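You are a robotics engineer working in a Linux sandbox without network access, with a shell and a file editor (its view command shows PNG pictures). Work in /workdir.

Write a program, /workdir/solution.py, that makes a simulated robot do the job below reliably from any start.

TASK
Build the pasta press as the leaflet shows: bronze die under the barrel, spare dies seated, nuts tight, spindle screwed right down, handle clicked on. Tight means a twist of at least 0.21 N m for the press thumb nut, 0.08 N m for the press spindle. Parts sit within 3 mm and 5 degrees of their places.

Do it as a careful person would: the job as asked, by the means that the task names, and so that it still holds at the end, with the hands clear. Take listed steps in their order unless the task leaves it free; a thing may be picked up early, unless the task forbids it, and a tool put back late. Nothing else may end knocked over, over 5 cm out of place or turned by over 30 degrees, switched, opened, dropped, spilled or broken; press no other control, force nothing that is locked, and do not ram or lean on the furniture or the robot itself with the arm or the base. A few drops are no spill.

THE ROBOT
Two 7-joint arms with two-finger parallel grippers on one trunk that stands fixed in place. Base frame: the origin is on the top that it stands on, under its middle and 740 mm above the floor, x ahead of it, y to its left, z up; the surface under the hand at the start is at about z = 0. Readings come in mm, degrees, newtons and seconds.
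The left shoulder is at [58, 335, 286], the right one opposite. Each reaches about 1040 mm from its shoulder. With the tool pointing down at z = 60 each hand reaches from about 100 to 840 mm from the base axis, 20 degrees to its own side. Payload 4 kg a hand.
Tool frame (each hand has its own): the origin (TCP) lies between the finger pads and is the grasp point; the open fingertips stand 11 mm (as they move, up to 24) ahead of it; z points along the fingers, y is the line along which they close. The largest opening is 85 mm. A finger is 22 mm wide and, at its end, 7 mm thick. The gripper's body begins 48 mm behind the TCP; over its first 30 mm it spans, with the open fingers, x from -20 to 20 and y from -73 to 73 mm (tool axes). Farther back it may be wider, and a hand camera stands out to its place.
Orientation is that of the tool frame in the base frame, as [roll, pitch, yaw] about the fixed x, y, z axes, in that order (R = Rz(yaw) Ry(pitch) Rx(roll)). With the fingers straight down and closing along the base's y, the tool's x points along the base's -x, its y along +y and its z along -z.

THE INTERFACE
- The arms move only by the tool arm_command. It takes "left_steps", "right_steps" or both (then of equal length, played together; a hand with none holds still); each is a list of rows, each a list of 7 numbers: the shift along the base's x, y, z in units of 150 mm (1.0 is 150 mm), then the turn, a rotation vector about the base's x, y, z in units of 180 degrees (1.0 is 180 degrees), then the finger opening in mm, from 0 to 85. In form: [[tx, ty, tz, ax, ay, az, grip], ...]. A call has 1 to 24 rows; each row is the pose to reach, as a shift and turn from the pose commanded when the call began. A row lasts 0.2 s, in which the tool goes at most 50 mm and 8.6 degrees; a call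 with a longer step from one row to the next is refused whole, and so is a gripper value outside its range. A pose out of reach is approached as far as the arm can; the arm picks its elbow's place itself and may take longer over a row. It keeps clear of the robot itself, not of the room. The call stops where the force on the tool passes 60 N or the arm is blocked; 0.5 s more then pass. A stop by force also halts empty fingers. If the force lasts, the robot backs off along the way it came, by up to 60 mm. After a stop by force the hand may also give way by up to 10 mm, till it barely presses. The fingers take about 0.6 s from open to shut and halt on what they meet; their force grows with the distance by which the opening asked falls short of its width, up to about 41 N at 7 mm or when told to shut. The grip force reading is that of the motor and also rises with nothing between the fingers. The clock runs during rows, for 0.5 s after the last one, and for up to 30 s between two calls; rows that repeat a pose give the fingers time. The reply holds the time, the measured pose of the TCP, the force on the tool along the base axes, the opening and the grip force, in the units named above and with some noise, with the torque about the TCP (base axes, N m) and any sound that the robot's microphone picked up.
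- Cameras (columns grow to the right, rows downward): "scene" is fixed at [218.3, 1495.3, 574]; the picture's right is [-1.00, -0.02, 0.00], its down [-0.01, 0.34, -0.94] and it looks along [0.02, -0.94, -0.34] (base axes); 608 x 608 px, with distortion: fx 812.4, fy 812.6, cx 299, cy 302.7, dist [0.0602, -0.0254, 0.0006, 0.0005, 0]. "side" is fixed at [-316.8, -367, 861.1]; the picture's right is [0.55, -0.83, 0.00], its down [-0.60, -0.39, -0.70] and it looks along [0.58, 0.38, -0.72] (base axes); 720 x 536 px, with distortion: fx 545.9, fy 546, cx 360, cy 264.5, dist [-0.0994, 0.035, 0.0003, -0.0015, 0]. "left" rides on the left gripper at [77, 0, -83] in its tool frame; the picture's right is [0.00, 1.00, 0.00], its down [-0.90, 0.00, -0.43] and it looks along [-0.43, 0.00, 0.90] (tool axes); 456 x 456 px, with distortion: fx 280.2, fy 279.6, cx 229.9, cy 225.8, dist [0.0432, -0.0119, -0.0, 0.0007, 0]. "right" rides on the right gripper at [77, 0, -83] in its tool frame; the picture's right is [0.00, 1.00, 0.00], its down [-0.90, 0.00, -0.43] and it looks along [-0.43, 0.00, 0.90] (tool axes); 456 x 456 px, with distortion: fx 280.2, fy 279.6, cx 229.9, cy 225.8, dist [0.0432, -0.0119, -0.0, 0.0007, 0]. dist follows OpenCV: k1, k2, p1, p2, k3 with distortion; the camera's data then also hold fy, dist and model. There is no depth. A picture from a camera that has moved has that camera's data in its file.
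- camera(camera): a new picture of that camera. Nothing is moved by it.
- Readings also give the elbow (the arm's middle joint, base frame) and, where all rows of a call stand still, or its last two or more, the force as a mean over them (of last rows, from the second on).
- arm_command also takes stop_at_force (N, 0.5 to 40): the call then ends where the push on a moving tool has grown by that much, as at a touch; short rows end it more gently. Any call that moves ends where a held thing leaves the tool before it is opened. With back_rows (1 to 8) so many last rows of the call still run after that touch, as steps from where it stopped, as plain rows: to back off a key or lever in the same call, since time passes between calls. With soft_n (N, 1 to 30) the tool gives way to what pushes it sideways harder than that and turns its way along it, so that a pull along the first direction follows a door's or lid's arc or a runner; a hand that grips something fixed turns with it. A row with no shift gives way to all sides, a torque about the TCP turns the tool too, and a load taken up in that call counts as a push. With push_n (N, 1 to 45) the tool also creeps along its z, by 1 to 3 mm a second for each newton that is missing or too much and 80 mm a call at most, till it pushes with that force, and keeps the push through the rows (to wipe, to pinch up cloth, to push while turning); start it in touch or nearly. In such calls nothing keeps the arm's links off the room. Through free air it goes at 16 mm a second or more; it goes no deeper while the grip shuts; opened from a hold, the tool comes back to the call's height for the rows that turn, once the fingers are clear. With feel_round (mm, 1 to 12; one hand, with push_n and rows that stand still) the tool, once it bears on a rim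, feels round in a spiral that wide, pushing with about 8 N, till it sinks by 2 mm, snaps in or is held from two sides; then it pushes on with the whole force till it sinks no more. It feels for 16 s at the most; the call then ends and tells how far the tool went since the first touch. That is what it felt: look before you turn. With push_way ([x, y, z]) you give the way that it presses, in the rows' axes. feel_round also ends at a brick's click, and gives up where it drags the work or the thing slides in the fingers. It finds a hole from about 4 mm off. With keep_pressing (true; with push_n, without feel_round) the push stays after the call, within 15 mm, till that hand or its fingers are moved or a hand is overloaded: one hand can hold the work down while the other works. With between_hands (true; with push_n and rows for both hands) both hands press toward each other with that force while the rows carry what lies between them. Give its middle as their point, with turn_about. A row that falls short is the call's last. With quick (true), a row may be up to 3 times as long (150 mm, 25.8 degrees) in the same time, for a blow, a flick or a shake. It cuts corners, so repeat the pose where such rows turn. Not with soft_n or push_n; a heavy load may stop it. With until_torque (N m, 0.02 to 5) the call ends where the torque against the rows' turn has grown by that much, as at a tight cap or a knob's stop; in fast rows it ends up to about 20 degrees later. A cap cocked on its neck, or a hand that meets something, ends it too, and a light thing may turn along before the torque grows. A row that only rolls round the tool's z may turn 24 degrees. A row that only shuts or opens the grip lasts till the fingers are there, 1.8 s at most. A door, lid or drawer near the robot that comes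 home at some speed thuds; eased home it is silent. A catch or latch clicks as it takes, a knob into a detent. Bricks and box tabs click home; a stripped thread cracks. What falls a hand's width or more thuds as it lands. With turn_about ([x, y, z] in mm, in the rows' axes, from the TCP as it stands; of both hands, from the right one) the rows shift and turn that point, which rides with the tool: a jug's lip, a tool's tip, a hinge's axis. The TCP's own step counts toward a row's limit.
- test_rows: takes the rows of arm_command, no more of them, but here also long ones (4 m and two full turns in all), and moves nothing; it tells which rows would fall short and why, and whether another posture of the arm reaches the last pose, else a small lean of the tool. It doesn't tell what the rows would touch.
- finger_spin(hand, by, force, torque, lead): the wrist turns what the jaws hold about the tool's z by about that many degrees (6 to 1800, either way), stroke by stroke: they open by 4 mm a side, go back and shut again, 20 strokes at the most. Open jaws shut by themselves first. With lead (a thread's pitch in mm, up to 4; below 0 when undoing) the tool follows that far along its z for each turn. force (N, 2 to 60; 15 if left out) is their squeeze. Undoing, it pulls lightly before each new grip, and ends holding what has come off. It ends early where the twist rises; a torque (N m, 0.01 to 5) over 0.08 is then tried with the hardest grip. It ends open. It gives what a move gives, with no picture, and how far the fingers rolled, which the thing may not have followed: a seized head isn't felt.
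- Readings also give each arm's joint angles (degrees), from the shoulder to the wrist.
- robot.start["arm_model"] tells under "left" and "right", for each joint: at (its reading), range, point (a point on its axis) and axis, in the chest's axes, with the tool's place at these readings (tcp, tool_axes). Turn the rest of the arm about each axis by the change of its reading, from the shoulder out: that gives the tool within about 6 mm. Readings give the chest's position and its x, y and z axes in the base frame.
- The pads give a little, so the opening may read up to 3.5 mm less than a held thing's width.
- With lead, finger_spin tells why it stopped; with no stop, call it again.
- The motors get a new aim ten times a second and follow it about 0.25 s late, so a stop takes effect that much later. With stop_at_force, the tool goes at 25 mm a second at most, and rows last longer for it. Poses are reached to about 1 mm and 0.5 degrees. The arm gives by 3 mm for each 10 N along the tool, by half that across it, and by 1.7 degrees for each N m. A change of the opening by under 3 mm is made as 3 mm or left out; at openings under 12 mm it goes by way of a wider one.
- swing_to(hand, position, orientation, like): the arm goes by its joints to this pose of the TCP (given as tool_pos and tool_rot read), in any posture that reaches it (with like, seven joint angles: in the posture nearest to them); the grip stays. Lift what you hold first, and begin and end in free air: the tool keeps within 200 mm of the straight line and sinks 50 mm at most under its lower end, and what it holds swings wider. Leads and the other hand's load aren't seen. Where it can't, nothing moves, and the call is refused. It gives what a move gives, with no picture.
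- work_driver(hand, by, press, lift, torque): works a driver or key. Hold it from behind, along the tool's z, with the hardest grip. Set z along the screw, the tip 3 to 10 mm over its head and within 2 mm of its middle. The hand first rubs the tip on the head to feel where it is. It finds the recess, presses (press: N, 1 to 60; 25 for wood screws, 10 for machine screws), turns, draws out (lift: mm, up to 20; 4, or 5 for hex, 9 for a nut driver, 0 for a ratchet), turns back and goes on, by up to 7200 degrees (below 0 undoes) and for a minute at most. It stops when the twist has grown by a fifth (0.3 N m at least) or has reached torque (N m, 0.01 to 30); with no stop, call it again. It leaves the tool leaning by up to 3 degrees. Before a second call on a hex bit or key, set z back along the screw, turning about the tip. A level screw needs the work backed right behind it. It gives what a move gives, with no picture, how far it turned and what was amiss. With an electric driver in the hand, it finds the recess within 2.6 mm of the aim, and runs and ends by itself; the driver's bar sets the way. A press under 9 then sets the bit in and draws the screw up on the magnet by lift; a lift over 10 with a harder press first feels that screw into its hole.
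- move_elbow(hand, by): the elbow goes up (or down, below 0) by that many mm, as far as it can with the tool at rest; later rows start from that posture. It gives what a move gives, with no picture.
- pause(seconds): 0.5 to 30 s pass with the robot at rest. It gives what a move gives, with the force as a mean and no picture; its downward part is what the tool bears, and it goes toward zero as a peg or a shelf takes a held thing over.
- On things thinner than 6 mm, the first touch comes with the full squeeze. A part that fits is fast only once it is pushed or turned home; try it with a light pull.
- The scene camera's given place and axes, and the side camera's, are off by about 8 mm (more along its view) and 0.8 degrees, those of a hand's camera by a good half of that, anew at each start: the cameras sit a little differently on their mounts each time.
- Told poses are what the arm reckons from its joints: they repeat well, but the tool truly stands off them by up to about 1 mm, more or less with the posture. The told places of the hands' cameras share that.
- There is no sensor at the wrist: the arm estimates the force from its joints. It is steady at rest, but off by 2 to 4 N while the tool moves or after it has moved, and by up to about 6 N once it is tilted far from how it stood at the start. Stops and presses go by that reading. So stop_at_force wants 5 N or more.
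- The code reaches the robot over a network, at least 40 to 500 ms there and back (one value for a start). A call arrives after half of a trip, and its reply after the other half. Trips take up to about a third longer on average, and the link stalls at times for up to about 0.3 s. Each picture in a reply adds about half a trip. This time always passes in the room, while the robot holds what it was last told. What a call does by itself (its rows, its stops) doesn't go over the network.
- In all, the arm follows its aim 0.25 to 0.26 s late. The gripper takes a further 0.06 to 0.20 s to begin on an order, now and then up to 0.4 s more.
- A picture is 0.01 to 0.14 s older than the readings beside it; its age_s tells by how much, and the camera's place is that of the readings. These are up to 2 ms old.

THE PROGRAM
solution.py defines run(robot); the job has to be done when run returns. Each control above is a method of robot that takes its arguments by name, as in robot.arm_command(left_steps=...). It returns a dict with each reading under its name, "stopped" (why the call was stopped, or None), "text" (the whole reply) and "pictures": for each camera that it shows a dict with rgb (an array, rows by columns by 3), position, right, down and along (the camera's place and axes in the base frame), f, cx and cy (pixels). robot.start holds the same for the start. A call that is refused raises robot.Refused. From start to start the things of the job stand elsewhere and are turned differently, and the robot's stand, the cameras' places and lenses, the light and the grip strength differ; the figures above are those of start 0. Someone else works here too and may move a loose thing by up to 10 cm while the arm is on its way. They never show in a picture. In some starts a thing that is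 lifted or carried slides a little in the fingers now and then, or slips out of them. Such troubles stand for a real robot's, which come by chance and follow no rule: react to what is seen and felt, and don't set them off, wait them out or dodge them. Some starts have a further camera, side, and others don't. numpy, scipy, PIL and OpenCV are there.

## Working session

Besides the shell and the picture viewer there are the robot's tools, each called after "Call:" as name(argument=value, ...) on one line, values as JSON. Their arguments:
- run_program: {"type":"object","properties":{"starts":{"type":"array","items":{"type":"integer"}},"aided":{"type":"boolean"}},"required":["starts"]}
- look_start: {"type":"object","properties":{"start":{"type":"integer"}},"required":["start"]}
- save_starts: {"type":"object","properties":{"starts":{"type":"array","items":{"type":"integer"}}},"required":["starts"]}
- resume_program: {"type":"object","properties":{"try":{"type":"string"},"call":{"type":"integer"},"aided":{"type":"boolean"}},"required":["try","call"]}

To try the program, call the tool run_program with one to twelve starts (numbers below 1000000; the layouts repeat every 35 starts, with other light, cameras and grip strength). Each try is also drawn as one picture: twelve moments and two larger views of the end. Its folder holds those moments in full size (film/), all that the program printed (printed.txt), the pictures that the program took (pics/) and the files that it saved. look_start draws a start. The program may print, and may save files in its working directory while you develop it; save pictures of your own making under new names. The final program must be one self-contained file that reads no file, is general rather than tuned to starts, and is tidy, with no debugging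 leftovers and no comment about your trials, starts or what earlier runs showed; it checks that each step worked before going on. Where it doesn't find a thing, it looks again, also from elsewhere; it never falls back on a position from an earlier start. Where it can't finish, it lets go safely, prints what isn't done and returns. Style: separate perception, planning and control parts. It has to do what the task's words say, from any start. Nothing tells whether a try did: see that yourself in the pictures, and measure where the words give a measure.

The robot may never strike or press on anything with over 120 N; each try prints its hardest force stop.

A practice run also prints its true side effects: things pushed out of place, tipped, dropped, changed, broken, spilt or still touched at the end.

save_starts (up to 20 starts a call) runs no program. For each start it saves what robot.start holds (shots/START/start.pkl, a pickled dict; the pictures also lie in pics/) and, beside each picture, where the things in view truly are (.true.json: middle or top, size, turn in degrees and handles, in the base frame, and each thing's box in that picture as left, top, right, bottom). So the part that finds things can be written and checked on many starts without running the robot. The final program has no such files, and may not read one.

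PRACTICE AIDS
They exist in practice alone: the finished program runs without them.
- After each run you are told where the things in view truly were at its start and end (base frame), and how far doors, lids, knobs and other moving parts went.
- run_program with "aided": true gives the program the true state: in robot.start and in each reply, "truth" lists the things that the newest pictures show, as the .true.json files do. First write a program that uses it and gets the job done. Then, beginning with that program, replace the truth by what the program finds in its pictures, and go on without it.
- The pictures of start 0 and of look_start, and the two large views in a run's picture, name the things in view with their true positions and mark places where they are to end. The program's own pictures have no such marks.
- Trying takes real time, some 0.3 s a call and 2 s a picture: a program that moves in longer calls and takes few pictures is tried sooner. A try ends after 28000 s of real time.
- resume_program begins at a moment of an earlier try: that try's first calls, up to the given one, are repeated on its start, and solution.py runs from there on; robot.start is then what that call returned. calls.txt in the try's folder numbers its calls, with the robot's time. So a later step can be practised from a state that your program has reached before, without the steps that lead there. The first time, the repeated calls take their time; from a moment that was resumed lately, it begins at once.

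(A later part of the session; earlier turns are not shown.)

```bash
cd /workdir && ls && wc -l src/* dev/* && cat src/10_geometry* src/20_models*
```

```text
dev
pics
runs
shots
solution.py
src
start0
view
   253 src/10_geometry.py
   170 src/20_models.py
   258 src/30_camera.py
   311 src/40_scene.py
   275 src/50_planning.py
   189 src/55_transfer.py
   134 src/60_control.py
    77 src/65_crew.py
    59 src/70_scout.py
   172 src/80_builder.py
    14 dev/build.py
    29 dev/cal.pkl
     1 dev/cal0.pkl
    38 dev/cal0.py
     6 dev/core.py
     7 dev/dry.py
    22 dev/fake.py
    71 dev/hooks.py
    22 dev/kin0.py
    35 dev/kin1.py
    17 dev/lay2.py
    29 dev/laymap.py
    13 dev/layouts.py
    59 dev/lib0.py
    44 dev/logs.py
     8 dev/meas0.py
    14 dev/mosaic.py
    19 dev/ortho0.py
     9 dev/ov.py
    35 dev/plan_all.py
    34 dev/rect0.py
    26 dev/replay.py
    13 dev/run_a.py
    39 dev/run_survey.py
    28 dev/run_touch.py
     2 dev/scene0.pkl
     4 dev/scene10.pkl
     1 dev/scene2.pkl
     1 dev/scene24.pkl
     3 dev/scene3.pkl
     4 dev/scene4.pkl
     1 dev/scene5.pkl
     2 dev/scene6.pkl
     3 dev/scene7.pkl
    17 dev/sheet.py
     6 dev/t1.py
    13 dev/t10.py
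    17 dev/t11.py
    15 dev/t12.py
     6 dev/t13.py
    11 dev/t14.py
     8 dev/t15.py
    26 dev/t2.py
     6 dev/t3.py
    22 dev/t4.py
    26 dev/t5.py
     7 dev/t6.py
    20 dev/t7.py
    22 dev/t8.py
    12 dev/t9.py
  2785 total
import functools
import itertools

import cv2
import numpy as np
from scipy import ndimage, spatial
from scipy.spatial.transform import Rotation


# ======================================================================================
# Geometry.  Lengths are in mm, angles in degrees, poses are 4 x 4 matrices.
# ======================================================================================

X, Y, Z = np.eye(3)


def shift(x=0.0, y=0.0, z=0.0):
    pose = np.eye(4)
    pose[:3, 3] = x, y, z
    return pose


def turn(vector):
    """The pose that turns about the origin by a rotation vector."""
    pose = np.eye(4)
    pose[:3, :3] = cv2.Rodrigues(np.radians(np.asarray(vector, float)))[0]
    return pose


def turn_of(pose):
    return Rotation.from_matrix(pose[:3, :3]).as_rotvec(degrees=True)


def planar(x, y, z=0.0, yaw=0.0):
    return shift(x, y, z) @ turn(Z * yaw)


def inverse(pose):
    result = np.eye(4)
    result[:3, :3] = pose[:3, :3].T
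    result[:3, 3] = -pose[:3, :3].T @ pose[:3, 3]
    return result


def carry(pose, points):
    return np.asarray(points, float) @ pose[:3, :3].T + pose[:3, 3]


def moved(pose, offset):
    return shift(*offset) @ pose


def raised(pose, height):
    return shift(z=height) @ pose


def turned_about(pose, vector, point):
    return shift(*point) @ turn(vector) @ shift(*-np.asarray(point)) @ pose


def unit(vector):
    return vector / np.maximum(np.linalg.norm(vector, axis=-1, keepdims=True), 1e-9)


def wrap(angle):
    return (angle + 180.0) % 360.0 - 180.0


def heading(vector):
    return float(np.degrees(np.arctan2(vector[1], vector[0])))


def yaw_of(pose):
    return heading(pose[:3, 0])


def swing_between(start, end):
    """The shortest rotation vector that takes one direction into another."""
    axis = np.cross(start, end)
    return unit(axis) * np.degrees(np.arctan2(np.linalg.norm(axis), start @ end))


def distance(a, b):
    return float(np.linalg.norm(a[:3, 3] - b[:3, 3]))


def angle_between(a, b):
    cosine = (np.sum(a[:3, :3] * b[:3, :3]) - 1) / 2
    return float(np.degrees(np.arccos(np.clip(cosine, -1, 1))))


POINTING_DOWN = np.diag([1.0, -1.0, -1.0, 1.0])


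def tool_pose(position, yaw, lean=0.0):
    """The tool pointing down with its camera toward `yaw`, leaning toward the camera's side."""
    return planar(*position, yaw) @ turn(Y * lean) @ POINTING_DOWN


def yaw_and_swing(pose):
    """A tool's orientation as a yaw that follows a swing away from pointing down."""
    swing = swing_between(-Z, pose[:3, 2])
    yaw = yaw_of(turn(-swing) @ pose)
    return yaw, turn(-Z * yaw)[:3, :3] @ swing


class Solid:
    """A box or a cylinder (along its own z), given by its half sizes and its pose."""

    def __init__(self, round_, half, pose):
        self.round = round_
        self.half = np.array(half, float)
        self.pose = pose
        self.from_body = inverse(pose)

    def distance(self, points):
        """Signed distance of points, given in the body's frame."""
        local = carry(self.from_body, points)
        if self.round:
            over = np.stack([np.hypot(local[..., 0], local[..., 1]) - self.half[0],
                             np.abs(local[..., 2]) - self.half[2]], axis=-1)
        else:
            over = np.abs(local) - self.half
        return np.linalg.norm(np.maximum(over, 0), axis=-1) + np.minimum(over.max(axis=-1), 0)

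    def hides(self, eye, points, grow):
        """Which points lie behind the solid, grown by so much, as seen from the eye."""
        eye = carry(self.from_body, eye)
        ray = carry(self.from_body, points) - eye
        ray[np.abs(ray) < 1e-9] = 1e-9
        half = self.half + grow
        one, other = (-half - eye) / ray, (half - eye) / ray
        enter, leave = np.minimum(one, other), np.maximum(one, other)
        if self.round:
            a = ray[:, 0] ** 2 + ray[:, 1] ** 2
            b = ray[:, :2] @ eye[:2]
            root = np.sqrt(np.maximum(b * b - a * (eye[:2] @ eye[:2] - half[0] ** 2), 0))
            enter[:, 0] = enter[:, 1] = (-b - root) / a
            leave[:, 0] = leave[:, 1] = (-b + root) / a
        return np.maximum(enter.max(axis=1), 0) < np.minimum(leave.min(axis=1), 1)

    def surface(self, spacing):
        """Points spread over the surface, in the body's frame."""
        x, y, z = (np.linspace(-h, h, int(np.ceil(2 * h / spacing)) + 1) for h in self.half)
        grid = np.stack(np.meshgrid(x, y, z), axis=-1).reshape(-1, 3)
        grid = grid[(np.abs(grid) > self.half - 1e-6).any(axis=1)]
        if self.round:
            square = np.abs(grid[:, :2]).max(axis=1, keepdims=True)
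            grid[:, :2] = unit(grid[:, :2]) * square
        return carry(self.pose, grid)


def box(xs, ys, zs):
    low, high = np.array([xs, ys, zs], float).T
    return Solid(False, np.abs(high - low) / 2, shift(*(low + high) / 2))


def cylinder(radius, low, high, frame=np.eye(4)):
    return Solid(True, (radius, radius, (high - low) / 2), frame @ shift(z=(low + high) / 2))


def frame_along(start, end):
    """A pose at one point whose z runs toward another."""
    return shift(*start) @ turn(swing_between(Z, unit(end - start)))


def ring(radius, z, frame=np.eye(4)):
    """A circular edge as points and tangents."""
    angle = np.linspace(0, 2 * np.pi, int(np.clip(3 * radius, 20, 56)), endpoint=False)
    radial = np.stack([np.cos(angle), np.sin(angle), 0 * angle], axis=1)
    return carry(frame, radius * radial + z * Z), np.cross(Z, radial) @ frame[:3, :3].T


def line(start, end, spacing=4.0):
    """A straight edge as points and tangents."""
    start, end = np.array(start, float), np.array(end, float)
    count = max(2, int(np.linalg.norm(end - start) / spacing))
    along = (np.arange(count)[:, None] + 0.5) / count
    return start + along * (end - start), np.tile(unit(end - start), (count, 1))


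def joined(edges):
    return tuple(np.concatenate(parts) for parts in zip(*edges))


def rectangle(half_x, half_y, z, corner=1.5):
    """The straight stretches of a level rectangle's sides."""
    x, y = half_x - corner, half_y - corner
    return joined([line((-x, s * half_y, z), (x, s * half_y, z)) for s in (-1, 1)]
                  + [line((s * half_x, -y, z), (s * half_x, y, z)) for s in (-1, 1)])


class Shape:
    """Solids that fill a thing and the edges by which it shows in a picture."""

    def __init__(self, solids, edges=None, spacing=7.0):
        self.solids = solids
        self.edges = joined(edges) if edges else (np.zeros((0, 3)), np.zeros((0, 3)))
        self.skins = [solid.surface(spacing) for solid in solids]
        self.points = np.concatenate(self.skins)
        self.hull = self.points[spatial.ConvexHull(self.points).vertices]
        self.low, self.high = self.points.min(axis=0), self.points.max(axis=0)
        self.middle = (self.low + self.high) / 2
        self.radius = float(np.linalg.norm(self.points - self.middle, axis=1).max())

    def distance(self, points):
        return np.min([solid.distance(points) for solid in self.solids], axis=0)

    def hides(self, eye, points, grow=0.0):
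        return np.any([solid.hides(eye, points, grow) for solid in self.solids], axis=0)

    def contour(self, eye):
        """The fixed edges and the flanks of the cylinders, as seen from the eye."""
        edges = [self.edges]
        for solid in self.solids:
            radius, _, half = solid.half
            local = carry(solid.from_body, eye)
            away = np.hypot(local[0], local[1])
            if solid.round and half > 3 and away > 1.5 * radius:
                for side in (-1, 1):
                    angle = np.arctan2(local[1], local[0]) + side * np.arccos(radius / away)
                    foot = radius * np.array([np.cos(angle), np.sin(angle), 0])
                    edges.append(line(*carry(solid.pose, [foot - (half - 1) * Z,
                                                          foot + (half - 1) * Z]), spacing=2.5))
        return joined(edges)


class Body:
    """A shape at a pose."""

    def __init__(self, shape, pose):
        self.shape = shape
        self.pose = pose

    @property
    def middle(self):
        return carry(self.pose, self.shape.middle)

    @property
    def points(self):
        return carry(self.pose, self.shape.points)

    def distance(self, points):
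        return self.shape.distance(carry(inverse(self.pose), points))

    def hides(self, eye, points, grow=0.0):
        rays, offset = unit(points - eye), self.middle - eye
        near = offset @ offset - (rays @ offset) ** 2 < (self.shape.radius + abs(grow)) ** 2
        hidden = np.zeros(len(points), bool)
        if near.any():
            back = inverse(self.pose)
            hidden[near] = self.shape.hides(carry(back, eye), carry(back, points[near]), grow)
        return hidden


# ======================================================================================
# What the kit, its surroundings and the hand look like
# ======================================================================================

SLAB = 16.0                     # top of the base's slab
ROD_TOP = 220.0
ROD_X, ROD_Y = 72.0, 25.0       # the rods in the base's frame; the press's axis lies between
SEAT_X, SEAT_Y = 49.0, -42.0    # the seats of the spare dies
ALONG_X = turn(Y * 90)


def turned_part(steps, bores=()):
    """A round part of (radius, low, high) steps; bores are (radius, z) mouths in its faces."""
    edges = [ring(radius, z) for radius, low, high in steps for z in (low, high)]
    return Shape([cylinder(*step) for step in steps], edges + [ring(*bore) for bore in bores])


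def cross_piece(half_width, solids, edges):
    holes = [ring(4.7, z, shift(side * ROD_X)) for side in (-1, 1) for z in (0, 12)]
    return Shape([box((-88, 88), (-half_width, half_width), (0, 12))] + solids,
                 [rectangle(88, half_width, z) for z in (0, 12)] + holes + edges)


def base_shape():
    rods = [cylinder(4, SLAB, ROD_TOP, shift(side * ROD_X, ROD_Y)) for side in (-1, 1)]
    slab = [box((-102, 102), (-69, 69), (0, SLAB - 2)), box((-100, 100), (-67, 67), (0, SLAB))]
    return Shape(slab + rods, [rectangle(102, 69, z, corner=5) for z in (0, SLAB - 2)])


def dish_shape():
    corners = [cylinder(8, 0, 24, shift(45 * a, 20 * b)) for a in (-1, 1) for b in (-1, 1)]
    return Shape([box((-45, 45), (-28, 28), (0, 24)), box((-53, 53), (-20, 20), (0, 24))] + corners,
                 [rectangle(53, 28, 24, corner=8), rectangle(53, 28, 0, corner=8)])


def handle_shape():
    axis = shift(z=20) @ ALONG_X
    arms = [cylinder(radius, *sorted((side * inner, side * outer)), axis) for side in (-1, 1)
            for radius, inner, outer in ((6.9, 13, 33), (7.5, 33, 53), (8.1, 53, 74), (6, 74, 79))]
    ends = [ring(4.5, side * 79, axis) for side in (-1, 1)]
    return Shape([cylinder(14, 0, 30)] + arms, [ring(14, 30), ring(14, 0)] + ends)


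def rack_shape():
    """The wooden rack, from the middle between its two outer pegs toward the spindle's cup."""
    pegs = [cylinder(4, 10, 36, shift(x)) for x in (-137.5, -82.5, -27.5, 27.5)]
    return Shape([box((-165, 112), (-27, 27), (0, 10)), cylinder(15, 10, 40, shift(84.5))] + pegs,
                 [line((-160, y, 10), (107, y, 10)) for y in (-27, 27)])


def leaflet_shape():
    """The tent card, from the middle of its front edge; x points away from the robot."""
    slope = shift(z=4) @ turn(Y * -53.3)
    corners = carry(slope, [(0, -210, 0), (0, 210, 0), (305, 210, 0), (305, -210, 0)])
    face = Solid(False, (152.5, 210, 2), slope @ shift(152.5, 0, -2))
    under = [box((0.75 * z + 3, 240 - 0.2 * z), (-209, 209), (0, z)) for z in (20, 80, 150, 230)]
    return Shape([face] + under,
                 [line(corners[i - 1], corners[i], 10) for i in range(3)], spacing=10)


DIE = turned_part([(20, 0, 15)])
SHAPES = {
    "base": base_shape(),
    "white die": DIE,
    "red die": DIE,
    "bronze die": DIE,
    "dish": dish_shape(),
    "short column": turned_part([(10, 0, 62)], [(5.2, 0), (5.2, 62)]),
    "long column": turned_part([(8, 0, 100)], [(5.2, 0), (5.2, 100)]),
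    "die plate": cross_piece(28, [], [ring(20.6, 12)]),
    "barrel": turned_part([(27, 0, 8), (23, 8, 64)], [(19, 64), (20.6, 0)]),
    "piston": turned_part([(18, 0, 15), (9, 15, 75)]),
    "bridge": cross_piece(18, [cylinder(15, 12, 22)], [ring(15, 22), ring(15, 12)]),
    "nut": turned_part([(8, 0, 5), (14, 5, 15)], [(4, 15), (4, 0)]),
    "spindle": turned_part([(7, 0, 66), (14, 66, 84), (5.5, 84, 96)]),
    "handle": handle_shape(),
    "rack": rack_shape(),
    "leaflet": leaflet_shape(),
}


class Part(Body):
    def __init__(self, kind, pose):
        super().__init__(SHAPES[kind], pose)
        self.kind = kind
        self.rest = None        # the way in which it rests while it is loose
        self.fitted = False

    @property
    def upright(self):
        return self.pose[2, 2] > 0.9


def merged(parts):
    """Parts as one body, in the frame of the first."""
    solids, edges = [], []
    for part in parts:
        offset = inverse(parts[0].pose) @ part.pose
        points, tangents = part.shape.edges
        solids += [Solid(solid.round, solid.half, offset @ solid.pose) for solid in part.shape.solids]
        edges.append((carry(offset, points), tangents @ offset[:3, :3].T))
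    return Body(Shape(solids, edges, spacing=15), parts[0].pose)


def fingertip(opening):
    """How far the fingertips stand ahead of the TCP; they swing on 57 mm links."""
    return 24.2 - 57.15 + np.sqrt(57.15 ** 2 - (opening / 2 - 6) ** 2)


def strut(start, end, half_across, half_thick):
    """A bar between two points that lie in the tool's x-z or y-z plane."""
    start, end = np.array(start, float), np.array(end, float)
    pose = shift(*(start + end) / 2) @ turn(swing_between(Z, unit(end - start)))
    half = (half_across, half_thick) if start[0] == end[0] else (half_thick, half_across)
    return Solid(False, (*half, np.linalg.norm(end - start) / 2), pose)


def both_fingers(opening, half_width, across, behind):
    """A box on each finger: from its pad outward, and from its tip backward."""
    return [box((-half_width, half_width), side * (opening / 2 + np.array(across)),
                fingertip(opening) - np.array(behind)) for side in (-1, 1)]


def tip_solids(opening):
    return both_fingers(opening, 11, (0, 7), (0, 38)) + both_fingers(opening, 8, (7, 14), (6, 44))


def linkage_solids(opening):
    half, tip = opening / 2, fingertip(opening)
    solids = both_fingers(opening, 14, (2, 33), (41, 56))
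    for side in (-1, 1):
        solids += [strut((0, side * (half + 7), tip - 40), (0, side * 12.7, -82), 19.5, 7),
                   strut((0, side * (half + 26), tip - 48),
                         (0, side * (58 + 0.1 * opening), -64 - 0.33 * opening), 9, 8)]
    return solids + [box((-16, 16), (-28, 28), (-62, -48)), box((-16, 16), (-44, 44), (-100, -62))]


WRIST_AND_CAMERA = [cylinder(39, -150, -100), cylinder(42, -260, -150),
                    box((-58, -31), (-17, 17), (-123, -82)),
                    Solid(False, (14, 14, 14), shift(82, 0, -99.5) @ turn(Y * -25.4)),
                    strut((36, 0, -123), (72, 0, -106), 6, 5),
                    box((30, 87), (-34, 34), (-172, -140)), box((30, 76), (-47, 47), (-172, -140))]


class Hand:
    """The hand's shapes in the tool's frame, at one opening."""

    def __init__(self, opening):
        tips, linkage = tip_solids(opening), linkage_solids(opening)
        self.tips = Shape(tips)
        self.fingers = Shape(tips + linkage)
        self.upper = Shape(linkage + WRIST_AND_CAMERA)
        self.whole = Shape(tips + linkage + WRIST_AND_CAMERA)


_hands = functools.cache(Hand)


def hand(opening):
    return _hands(round(opening))


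FOOT = Shape([cylinder(48, 0, 220), cylinder(70, 220, 340)], spacing=12)
UPPER_ARM = Shape([cylinder(52, 0, 421), cylinder(70, 370, 470)], spacing=20)
FOREARM = Shape([cylinder(52, 0, 365)], spacing=20)
WRIST = Shape([cylinder(50, -355, -260)], spacing=20)
TRUNK = Body(Shape([cylinder(44, 0, 70), box((-110, 55), (-30, 30), (70, 110)),
                    cylinder(26, 0, 800, shift(z=90) @ turn(Y * -20))], spacing=12), np.eye(4))
```

```bash
cd /workdir && cat src/30_camera*
```

```text
# ======================================================================================
# Perception: pictures, and fitting shapes to their edges
# ======================================================================================

def tints(colours):
    """How warm, how green and how bright colours are, on a log scale."""
    red, green, blue = np.moveaxis(np.log(colours + np.float32(4)), -1, 0)
    return red - blue, green - (red + blue) / 2, (red + green + blue) / 3


def ramp(values, zero, one):
    return np.clip((values - zero) / (one - zero), 0, 1)


def looks_of(image, wood):
    """How much each pixel looks like each of the kit's materials, judged against the wood."""
    warm, green, bright = (a - b for a, b in zip(tints(image), tints(wood)))
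    wooden = ((np.abs(warm) < 0.2) & (np.abs(green) < 0.05)).astype(np.float32)
    around = [cv2.blur(layer, (61, 61)) for layer in (wooden * bright, wooden)]
    bright = bright - around[0] / (around[1] + 0.01)
    red = ramp(green, -0.15, -0.25)
    grey = ramp(warm, -0.22, -0.42) * ramp(green, 0.06, 0.02) * (1 - red)
    return {"green": ramp(green, 0.0, 0.07) * ramp(warm, -0.45, -0.65),
            "brass": ramp(green, 0.05, 0.12) * ramp(warm, -0.62, -0.42),
            "red": red,
            "brown": ramp(green - 0.09 * warm, -0.025, -0.06) * ramp(bright, 0.3, 0.1) * (1 - red),
            "grey": grey,
            "steel": grey * ramp(bright, -0.25, 0.0),
            "white": grey * ramp(bright, 0.1, 0.35),
            "black": grey * ramp(bright, -0.05, -0.25),
            "dark": ramp(bright, -0.1, -0.6),
            "pale": ramp(warm, -0.22, -0.42)}


class Mount:
    """How a hand's camera truly sits, as a correction of its told pose, and how it shows wood."""

    def __init__(self, picture):
        self.correction = np.eye(4)
        upper = picture["rgb"][:260].reshape(-1, 3).astype(np.float32)
        warm = tints(upper)[0]
        self.wood = np.median(upper[np.abs(warm - np.percentile(warm, 80)) < 0.15], axis=0)


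class View:
    """One picture of a hand camera, with the bodies of the robot that may stand in its way."""

    def __init__(self, picture, mount, robot):
        axes = np.array([picture["right"], picture["down"], picture["along"]], float).T
        self.told = shift(*picture["position"])
        self.told[:3, :3] = Rotation.from_matrix(axes).as_matrix()
        self.mount = mount
        self.robot = robot
        self.image = cv2.GaussianBlur(picture["rgb"].astype(np.float32), (0, 0), 0.7)
        self.size = np.array(self.image.shape[1::-1])
        self.lens = np.array([[picture["f"], 0, picture["cx"]],
                              [0, picture.get("fy", picture["f"]), picture["cy"]], [0, 0, 1]])
        self.distortion = np.array(picture.get("dist", np.zeros(5)), float)

    @property
    def pose(self):
        return self.told @ self.mount.correction

    @property
    def eye(self):
        return self.pose[:3, 3]

    def looks(self):
        return looks_of(self.image, self.mount.wood)

    def project(self, points):
        local = carry(inverse(self.pose), points)
        depth = np.maximum(local[..., 2], 1e-3)
        x, y = (np.clip(local[..., i] / depth, -1.5, 1.5) for i in (0, 1))
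        k1, k2, p1, p2, k3 = self.distortion
        r2 = x * x + y * y
        gain = 1 + r2 * (k1 + r2 * (k2 + r2 * k3))
        bent = np.stack([x * gain + 2 * p1 * x * y + p2 * (r2 + 2 * x * x),
                         y * gain + 2 * p2 * x * y + p1 * (r2 + 2 * y * y)], axis=-1)
        return bent * np.diag(self.lens)[:2] + self.lens[:2, 2]

    def rays(self, pixels):
        flat = cv2.undistortPoints(np.asarray(pixels, float).reshape(-1, 1, 2),
                                   self.lens, self.distortion)[:, 0]
        return unit(np.c_[flat, np.ones(len(flat))] @ self.pose[:3, :3].T)

    def on_level(self, pixels, height):
        rays = self.rays(pixels)
        return self.eye + rays * (height - self.eye[2]) / np.minimum(rays[:, 2:], -1e-3)

    def inside(self, pixels, margin=2.0):
        return ((pixels > margin) & (pixels < self.size - 1 - margin)).all(axis=-1)

    def colours(self, pixels, image=None):
        pixels = np.asarray(pixels, np.float32)
        grid = pixels.reshape(len(pixels), -1, 2)
        found = cv2.remap(self.image if image is None else image, grid, None,
                          cv2.INTER_LINEAR, borderMode=cv2.BORDER_REPLICATE)
        return found.reshape(pixels.shape[:-1] + found.shape[2:])

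    def shows(self, points, others=()):
        """Which points are in the picture, hidden neither by the robot nor by other bodies."""
        shown = self.inside(self.project(points), 5.0)
        for other in (*self.robot, *others):
            if shown.any():
                shown[shown] = ~other.hides(self.eye, points[shown], 0.7)
        return shown

    def open_at(self, level, others=()):
        """A mask of the pixels that see down to a level, past the robot and other bodies."""
        mask = np.zeros(self.image.shape[:2], np.uint8)
        mask[3:-3, 3:-3] = 1
        for body in (*self.robot, *others):
            for skin in body.shape.skins:
                points = carry(body.pose, skin)
                points = points[(points[:, 2] > level - 3) & ((points - self.eye) @ self.pose[:3, 2] > 20)]
                if len(points) > 2:
                    outline = cv2.convexHull(self.project(points).round().astype(np.int32))
                    cv2.fillConvexPoly(mask, outline, 0)
                    cv2.polylines(mask, [outline], True, 0, 2 if body.shape.radius < 150 else 6)
        return mask.astype(np.float32)


class Contour:
    """The edge points of a body that a view should show, with their normals in the picture."""

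    def __init__(self, body, view, others=()):
        eye = view.eye
        local, tangents = body.shape.contour(carry(inverse(body.pose), eye))
        points = carry(body.pose, local)
        rays = unit(points - eye)
        across = np.cross(rays, tangents @ body.pose[:3, :3].T)
        keep = (np.linalg.norm(across, axis=1) > 0.2) & ~body.hides(eye, points - 0.3 * rays, -0.1)
        across = unit(across) * np.linalg.norm(points - eye, axis=1)[:, None] / view.lens[0, 0]

        def covered(pixels):
            return body.hides(eye, points + pixels * across + 300 * rays)

        one, other = covered(0.5), covered(-0.5)
        outer = one != other
        keep &= outer | (covered(2.5) & covered(-2.5))
        self.unhidden = int(keep.sum())
        keep &= view.shows(points, others)
        across[one] *= -1
        self.body, self.view = body, view
        self.local, self.outer = local[keep], outer[keep]
        points, across = points[keep], across[keep]
        along = view.project(points + 0.2 * tangents[keep] @ body.pose[:3, :3].T) - view.project(points)
        normals = unit(along[:, ::-1] * [1, -1])
        outward = np.sum(normals * (view.project(points + across) - view.project(points)), axis=1)
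        self.normals = normals * np.where(outward < 0, -1, 1)[:, None]

    def __len__(self):
        return len(self.local)

    @property
    def pixels(self):
        return self.view.project(carry(self.body.pose, self.local))

    def match(self, reach, look=None):
        """Find the edge within so many pixels of each point: any, or the outline of a look."""
        steps = np.arange(-reach - 1.5, reach + 1.51, 0.5)
        pixels = self.pixels
        samples = pixels[:, None] + steps[:, None] * self.normals[:, None]
        along = self.normals[:, None, ::-1] * [1, -1]
        image = 100 * self.view.looks[look] if look else None
        profile = sum(self.view.colours(samples + s * along, image) for s in (-1, 0, 1)) / 3
        if look:
            slope = np.maximum(profile[:, :-2] - profile[:, 2:], 0) * self.outer[:, None]
            profile = profile[..., None]
        else:
            slope = np.linalg.norm(profile[:, 2:] - profile[:, :-2], axis=-1)
        steps = steps[2:-2]
        before, here, after = slope[:, :-2], slope[:, 1:-1], slope[:, 2:]
        merit = here * (here >= before) * (here > after) * np.exp(-0.5 * (steps / reach) ** 2)
        rows, best = np.arange(len(pixels)), merit.argmax(axis=1)
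        before, here, after = before[rows, best], here[rows, best], after[rows, best]
        bend = np.maximum(2 * here - before - after, 1e-6)
        offsets = steps[best] + 0.25 * np.clip((after - before) / bend, -1, 1)
        self.targets = pixels + offsets[:, None] * self.normals
        contrast = here / (profile[rows, best + 2].mean(axis=-1) + 25)
        self.weights = np.clip((contrast - 0.04) / 0.12, 0, 1) * (merit[rows, best] > 0)

    def misses(self):
        """How far each point lies from the edge that was found for it, in pixels."""
        return np.sum((self.targets - self.pixels) * self.normals, axis=1)

    def slopes(self):
        """The points, and how a shift of each moves it along its normal."""
        points = carry(self.body.pose, self.local)
        pixels = self.view.project(points)
        moves = [self.view.project(points + 0.1 * axis) - pixels for axis in np.eye(3)]
        return points, np.stack([np.sum(m * self.normals, axis=1) for m in moves], axis=1) * 10


def twist_pose(twist):
    return shift(*twist[:3]) @ turn(twist[3:])


def fit(freedoms, views, others=(), reaches=(4, 3, 2, 1.5), mounts=(), look=None):
    """Move bodies, and camera mounts if given, till their contours lie on the pictures' edges.

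    `freedoms` maps each body to the rows (shift, turn about its middle) along which it may
    move; a row's length is how far it may be expected to.  Returns the last contours.
    """
    starts = dict(zip(freedoms, np.cumsum([0] + [len(rows) for rows in freedoms.values()])))
    count = sum(len(rows) for rows in freedoms.values())
    starts.update({mount: count + 6 * i for i, mount in enumerate(mounts)})
    count += 6 * len(mounts)
    mount_rows = np.diag([4.0, 4.0, 4.0, 0.5, 0.5, 0.5])
    total, contours = np.zeros(count), []
    for reach in reaches:
        contours = [Contour(body, view, [o for o in others if o is not body])
                    for body in freedoms for view in views]
        contours = [contour for contour in contours if len(contour)]
        for contour in contours:
            contour.match(reach, look)
        for _ in range(3):
            normal, right = np.eye(count), -total
            for contour in contours:
                body, view, misses = contour.body, contour.view, contour.misses()
                points, slopes = contour.slopes()
                rows = np.zeros((len(points), count))
                turning = np.radians(np.cross(points - body.middle, slopes))
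                rows[:, starts[body]:starts[body] + len(freedoms[body])] = \
                    np.c_[slopes, turning] @ freedoms[body].T
                if view.mount in starts:
                    axes = view.pose[:3, :3]
                    turning = np.radians(np.cross(points - view.eye, slopes))
                    rows[:, starts[view.mount]:starts[view.mount] + 6] = \
                        -np.c_[slopes @ axes, turning @ axes] @ mount_rows
                weights = contour.weights / (1 + (misses / (0.4 * reach)) ** 2) ** 2
                normal += (rows.T * weights) @ rows
                right = right + (rows.T * weights) @ misses
            step = np.linalg.solve(normal, right)
            total = total + step
            for body, rows in freedoms.items():
                twist = step[starts[body]:starts[body] + len(rows)] @ rows
                body.pose = moved(turned_about(body.pose, twist[3:], body.middle), twist[:3])
            for mount in mounts:
                twist = step[starts[mount]:starts[mount] + 6] @ mount_rows
                mount.correction = mount.correction @ twist_pose(twist)
    return contours


def agreement(contours):
    """The share of contour points that lie on a clear edge."""
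    count = sum(len(contour) for contour in contours)
    hits = sum(np.sum(contour.weights * np.exp(-0.5 * (contour.misses() / 0.8) ** 2))
               for contour in contours)
    return float(hits / max(count, 20))


ON_LEVEL = np.diag([5.0, 5.0, 0, 0, 0, 0])[:2]
ON_LEVEL_TURNING = np.diag([5.0, 5.0, 0, 0, 0, 5.0])[[0, 1, 5]]
```

```bash
cd /workdir && cat src/40_scene*
```

```text
# ======================================================================================
# Perception: the table and what stands on it
# ======================================================================================

CELL = 2.0      # of the plans that are drawn from the pictures


def level_grid(xs, ys, z):
    return np.stack(np.meshgrid(xs, ys, [float(z)], indexing="ij"), axis=-1)[:, :, 0]


def table_edges(views):
    """Where the wooden top ends on the right and on the far side."""
    xs, ys = np.arange(150.0, 950.0, 5.0), np.arange(-1100.0, 400.0, 5.0)
    grid = level_grid(xs, ys, 0)
    seen, wood = np.zeros((2,) + grid.shape[:2])
    for view in views:
        pixels = view.project(grid)
        shown = view.colours(pixels, view.open_at(0)) > 0.9
        seen += shown
        wood += shown & (view.colours(pixels, view.looks["pale"]) < 0.5)
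    near = xs < 700
    right = ys[wood[near].sum(axis=0) > np.maximum(0.5 * seen[near].sum(axis=0), 3)].min()
    inside = ys > right
    far = xs[wood[:, inside].sum(axis=1) > np.maximum(0.2 * seen[:, inside].sum(axis=1), 3)].max()
    return right, far


class Face:
    """A level patch of one look that a part turns upward: a ring, or a bar along x."""

    def __init__(self, look, level, ring_=None, bar=None, backed=False):
        self.look, self.level, self.ring, self.bar, self.backed = look, level, ring_, bar, backed

    def kernel(self, yaw):
        """Weights that compare the patch with its surroundings in a plan."""
        size = int((max(self.ring or self.bar) * 1.3 + 12) / CELL)
        steps = np.arange(-size, size + 1) * CELL
        x, y, _ = np.moveaxis(carry(turn(-Z * yaw), level_grid(steps, steps, 0)), -1, 0)
        if self.ring:
            out = np.maximum(np.hypot(x, y) - self.ring[1],
                             self.ring[0] - np.hypot(x, y) if self.ring[0] else -99)
        else:
            out = np.maximum(np.abs(x) - self.bar[0], np.abs(y) - self.bar[1])
        inside = ramp(out, 0.5, -1.5) * (out > -14)
        around = ramp(out, 0.5, 2.5) * (out < 7) * (x < self.bar[0] if self.backed else 1)
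        return (inside / inside.sum() - around / around.sum()).astype(np.float32)


class Rest:
    """One way in which a part can rest: its pose at the origin and the faces that it shows."""

    def __init__(self, pose, *faces, turns=None, outline=None):
        self.pose, self.faces, self.outline = pose, faces, outline
        self.turns = turns or (180 if faces[0].bar else 1)

    def settle(self, part, views, known, reach=3):
        """Fit a part that rests in this way; returns how well its edges agree."""
        freedom = ON_LEVEL_TURNING if self.faces[0].bar else ON_LEVEL
        if self.outline:
            fit({part: freedom}, views, known, (2 * reach, reach), look=self.outline)
        if abs(self.pose[2, 2]) < 0.5:
            pitch = unit(np.cross(Z, part.pose[:3, 2]))
            freedom = np.r_[freedom, [[0, 0, 1, 0, 0, 0], [0, 0, 0, *pitch]]]
            fit({part: freedom}, views, known, (1.5 * reach, reach))
        return agreement(fit({part: freedom}, views, known, (reach, 2, 1.5)))


def lying(kind, low_end, high_end):
    """The pose of a round part on its side, its ends' middles at these heights."""
    length = SHAPES[kind].high[2]
    rise = np.degrees(np.arcsin((high_end - low_end) / length))
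    return shift(z=(low_end + high_end) / 2) @ turn(Y * (90 - rise)) @ shift(z=-length / 2)


def upended(kind):
    return shift(z=SHAPES[kind].high[2]) @ turn(X * 180)


STANDING = np.eye(4)
RESTS = {
    "leaflet": [Rest(shift(-5), Face("pale", 4, bar=(5, 210), backed=True))],
    "base": [Rest(STANDING, Face("green", SLAB - 2, bar=(102, 69)), turns=360)],
    "die plate": [Rest(STANDING, Face("green", 12, bar=(88, 28)))],
    "bridge": [Rest(STANDING, Face("green", 12, bar=(88, 18)), Face("brass", 22, (8, 15)))],
    "dish": [Rest(STANDING, Face("pale", 16, bar=(53, 28)), outline="pale")],
    "handle": [Rest(STANDING, Face("brown", 24, bar=(79, 7.5)))],
    "red die": [Rest(STANDING, Face("red", 15, (0, 20)))],
    "long column": [Rest(shift(z=z), Face("brass", z + 100, (4, 8.5))) for z in (10, 0)]
    + [Rest(lying("long column", 8, 8), Face("brass", 11, bar=(50, 7)))],
    "bronze die": [Rest(STANDING, Face("brass", 15, (0, 20)))],
    "piston": [Rest(STANDING, Face("white", 75, (0, 9)), Face("white", 15, (0, 18))),
               Rest(lying("piston", 18.5, 7), Face("white", 20, bar=(37, 9)), turns=360)],
    "barrel": [Rest(STANDING, Face("steel", 64, (18.5, 23.5))),
               Rest(lying("barrel", 27.5, 23), Face("steel", 42, bar=(32, 15)), turns=360)],
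    "white die": [Rest(STANDING, Face("white", 15, (0, 20)))],
    "spindle": [Rest(lying("spindle", 7, 17), Face("steel", 17, bar=(48, 6.5)), turns=360),
                Rest(shift(z=4), Face("steel", 88, (0, 14)), Face("steel", 100, (0, 6)))],
    "short column": [Rest(shift(z=z), Face("steel", z + 62, (4.5, 10))) for z in (0, 10)]
    + [Rest(lying("short column", 10, 10), Face("steel", 16, bar=(31, 7)))],
    "nut": [Rest(STANDING, Face("black", 15, (0, 14)))],
}
COUNTS = {"long column": 2, "short column": 2, "nut": 2}


def standing_rest(kind):
    return next(rest for rest in RESTS[kind] if np.allclose(rest.pose, STANDING))


class Plan:
    """A stretch of the table seen from above, drawn from several views."""

    def __init__(self, views, xs, ys):
        self.views, self.xs, self.ys = views, np.arange(*xs, CELL), np.arange(*ys, CELL)
        self.pixels = {}

    def layer(self, look, level, known):
        """How much each cell has a look at that level, by the views that show it."""
        if level not in self.pixels:
            grid = level_grid(self.xs, self.ys, level)
            self.pixels = {level: [view.project(grid).astype(np.float32) for view in self.views]}
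        total, count = 0.0, 0.5
        for view, pixels in zip(self.views, self.pixels[level]):
            shown = view.colours(pixels, view.open_at(level, known))
            total, count = total + shown * view.colours(pixels, view.looks[look]), count + shown
        return total / count

    def places(self, kind, rest, known):
        """Parts that may rest in this way beside the known ones, the likeliest places first."""
        layers = [self.layer(face.look, face.level, known) for face in rest.faces]
        length = max(rest.faces[0].bar or (100,))
        yaws = np.arange(0, min(rest.turns, 180), max(2.0, 360 / length)) - 90
        scores = np.array([np.mean([cv2.filter2D(layer, -1, face.kernel(yaw), borderType=cv2.BORDER_CONSTANT)
                                    for layer, face in zip(layers, rest.faces)], axis=0) for yaw in yaws])
        best = scores.max(axis=0)
        peaks = np.argwhere((best == ndimage.maximum_filter(best, 11)) & (best > 0.12))
        for i, j in sorted(peaks, key=lambda peak: -best[tuple(peak)]):
            for flip in range(0, rest.turns, 180):
                part = Part(kind, planar(self.xs[i], self.ys[j], 0, yaws[scores[:, i, j].argmax()] + flip)
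                            @ rest.pose)
                part.rest, part.score = rest, best[i, j]
                if not any(overlap(part, other) for other in known):
                    yield part

    def candidates(self, kind, known, count=3):
        """Parts of a kind, fitted to the views, the likeliest first."""
        found = []
        for rest in RESTS[kind]:
            for part in itertools.islice(self.places(kind, rest, known), count * max(1, rest.turns // 180)):
                views = [view for view in self.views if view.inside(view.project(part.middle), -20)]
                part.score *= rest.settle(part, views, known)
                found.append(part)
        return sorted(found, key=lambda part: -part.score)


def presence(part, views, others):
    """How much of a part's surface has its colour in the views; None if little of it is in view."""
    look = RESTS[part.kind][0].faces[0].look
    look = "grey" if look in ("white", "steel", "black", "pale") else look
    points, others = part.points, [other for other in others if other is not part]
    points = points + 1.5 * unit(part.middle - points)
    shares = [view.colours(view.project(shown), view.looks[look]) for view in views
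              for shown in [points[view.shows(points, others)]] if len(shown) > 0.4 * len(points)]
    return float(np.concatenate(shares).mean()) if shares else None


def overlap(one, other):
    if np.linalg.norm(one.middle - other.middle) > one.shape.radius + other.shape.radius or \
            "rack" in (one.kind, other.kind):
        return False
    return min(one.distance(other.points).min(), other.distance(one.points).min()) < -3.5


def rack_under(columns, views, known):
    """The rack, if two long columns stand on its pegs."""
    near, far = sorted((column.pose[:3, 3] for column in columns), key=lambda foot: -foot[1])
    if min(near[2], far[2]) < 5 or abs(np.linalg.norm(far - near) - 55) > 8:
        return None
    rack = Part("rack", planar(*(near + far)[:2] / 2, 0, heading(far - near)))
    fit({rack: ON_LEVEL_TURNING * [0.1, 0.1, 0, 0, 0, 0.3]}, views, known, (4, 3, 2))
    return rack


GREEN_KINDS = ("base", "die plate", "bridge")
OTHER_KINDS = ("dish", "handle", "red die", "long column", "bronze die", "piston", "barrel",
               "white die", "spindle", "short column", "nut")
LOOSE_KINDS = GREEN_KINDS[1:] + OTHER_KINDS
LIKELY = 0.07       # the least score of a part that is believed


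class Scene:
    """What is known of the room."""

    def __init__(self):
        self.right_wall = self.far_wall = None
        self.parts = []
        self.rejected = []  # dev
        self.unknown = []       # bodies that stand for what has not been seen yet

    @property
    def bodies(self):
        return self.parts + self.unknown

    def all(self, kind):
        return [part for part in self.parts if part.kind == kind]

    def one(self, kind):
        return next(iter(self.all(kind)), None)

    def loose(self, kind):
        return [part for part in self.all(kind) if not part.fitted]

    def lacks(self, kinds):
        return [kind for kind in kinds if len(self.all(kind)) < COUNTS.get(kind, 1)]

    def find_walls(self, views):
        right, self.far_wall = table_edges(views)
        self.right_wall = right - WINDOW_FRAME

    def table(self, views):
        return Plan(views, (-60, self.far_wall - 15), (self.right_wall + 35, self.right_wall + 1215))

    def find_large(self, views):
        """The leaflet and the green parts, which show even to cameras that are not calibrated."""
        plan = self.table(views)
        for kind in self.lacks(("leaflet",) + GREEN_KINDS):
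            part = next(plan.places(kind, RESTS[kind][0], self.parts), None)
            if part and part.score > 0.25:
                self.parts.append(part)

    def calibrate(self, views):
        """Correct the cameras' mounts by the green parts, which they saw from several sides."""
        mounts = list({view.mount: None for view in views})
        green = {part: ON_LEVEL_TURNING for part in self.parts if part.kind in GREEN_KINDS}
        fit(green, views, self.parts, (16, 12, 8, 5), mounts, "green")
        fit(green, views, self.parts, (5, 4, 3), mounts)
        base, poses = self.one("base"), {}
        for flip in (0, 180):
            base.pose = base.pose @ turn(Z * flip)
            poses[agreement(fit({base: ON_LEVEL_TURNING}, views, self.parts, (2,)))] = base.pose
        self.dbg = list(poses)  # dev
        base.pose = poses[max(poses)]
        quality = agreement(fit(green, views, self.parts, (4, 3, 2, 2, 1.5, 1.5), mounts))
        fit({part: ON_LEVEL_TURNING for part in self.all("leaflet")}, views, self.parts, (8, 5, 3))
        return quality

    def find_small(self, plan, kinds, least=LIKELY):
        for kind in self.lacks(kinds):
            for part in plan.candidates(kind, self.parts, 2 + COUNTS.get(kind, 1)):
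                if part.score > least and self.lacks([kind]) and \
                        not any(overlap(part, other) for other in self.parts):
                    self.parts.append(part)
                else:  # dev
                    self.rejected.append(part)  # dev
            if kind == "long column" and len(self.all(kind)) == 2 and not self.one("rack"):
                self.parts += filter(None, [rack_under(self.all(kind), plan.views, self.parts)])

    def confirm(self, part, views):
        """Follow a loose part; whether it is still there, or None if the views don't show it."""
        if presence(part, views, self.parts) is None:
            return None
        before = part.pose
        quality = part.rest.settle(part, views, self.parts, 5)
        share = presence(part, views, self.parts) or 0.0
        if len(views) == 1 or quality < 0.35: print("    confirm", part.kind, round(quality, 2), round(share, 2), np.round(part.pose[:3, 3] - before[:3, 3], 1), DEV.error(part))  # dev
        return quality > 0.25 and share > 0.08

    def update(self, views, least):
        """Forget the loose parts that are no longer where they were, and find those that lack."""
        for kind in LOOSE_KINDS:
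            for part in self.loose(kind):
                if self.confirm(part, views) is False:
                    self.parts.remove(part)
        before = list(self.parts)  # dev
        self.find_small(self.table(views), LOOSE_KINDS, least)
        print("    found", [(p.kind, p.middle.round(), round(p.score, 2), DEV.error(p)) for p in self.parts if p not in before], "lacks", self.lacks(LOOSE_KINDS))  # dev

    def follow_press(self, views):
        """Follow the base, which may have slid, with all that is fitted to it."""
        parts = [self.one("base")] + [part for part in self.parts if part.fitted and part.kind != "base"]
        press, others = merged(parts), [part for part in self.parts if part not in parts]
        fit({press: ON_LEVEL_TURNING}, views, others, (14, 8), look="green")
        quality = agreement(fit({press: ON_LEVEL_TURNING}, views, others, (5, 3, 2, 1.5)))
        change = press.pose @ inverse(parts[0].pose)
        print("    press", round(quality, 2), np.round(press.pose[:2, 3] - parts[0].pose[:2, 3], 1), round(yaw_of(change), 2), end=" ")  # dev
        for part in parts:
            part.pose = change @ part.pose
        print(DEV.error(parts[0]))  # dev
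        return quality

    def follow_fitted(self, part, views):
        before = part.pose  # dev
        freedom = ON_LEVEL_TURNING if part.kind in BARS else ON_LEVEL
        quality = agreement(fit({part: freedom / 4}, views, self.parts, (4, 3, 2, 1.5)))
        print("    fitted", part.kind, round(quality, 2), np.round(part.pose[:2, 3] - before[:2, 3], 1), round(yaw_of(part.pose @ inverse(before)), 2), DEV.error(part), presence(part, views, self.parts))  # dev
        return quality

    def follow_held(self, part, tool, view):
        """Follow a part that may have slid or tipped between the fingers."""
        along, closing, ahead = tool[:3, :3].T
        rows = np.array([[*along * 1.5, 0, 0, 0], [*closing * 0.5, 0, 0, 0], [0, 0, 0, *Z * 0.5],
                         [*ahead * 1.5, 0, 0, 0], [0, 0, 0, *closing * 2]])
        before = part.pose
        quality = agreement(fit({part: rows}, [view], self.parts, (8, 5, 3, 2)))
        print("    held free", round(quality, 2), np.round((part.pose[:3, 3] - before[:3, 3]) @ tool[:3, :3], 1), np.round(turn_of(part.pose @ inverse(before)) @ tool[:3, :3], 1), end="")  # dev
        part.pose = before
        quality = agreement(fit({part: rows[:3]}, [view], self.parts, (5, 3, 2, 2)))
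        print(" level", round(quality, 2), np.round((part.pose[:3, 3] - before[:3, 3]) @ tool[:3, :3], 1), np.round(turn_of(part.pose @ inverse(before)) @ tool[:3, :3], 1), DEV.error(part))  # dev
        return quality
```

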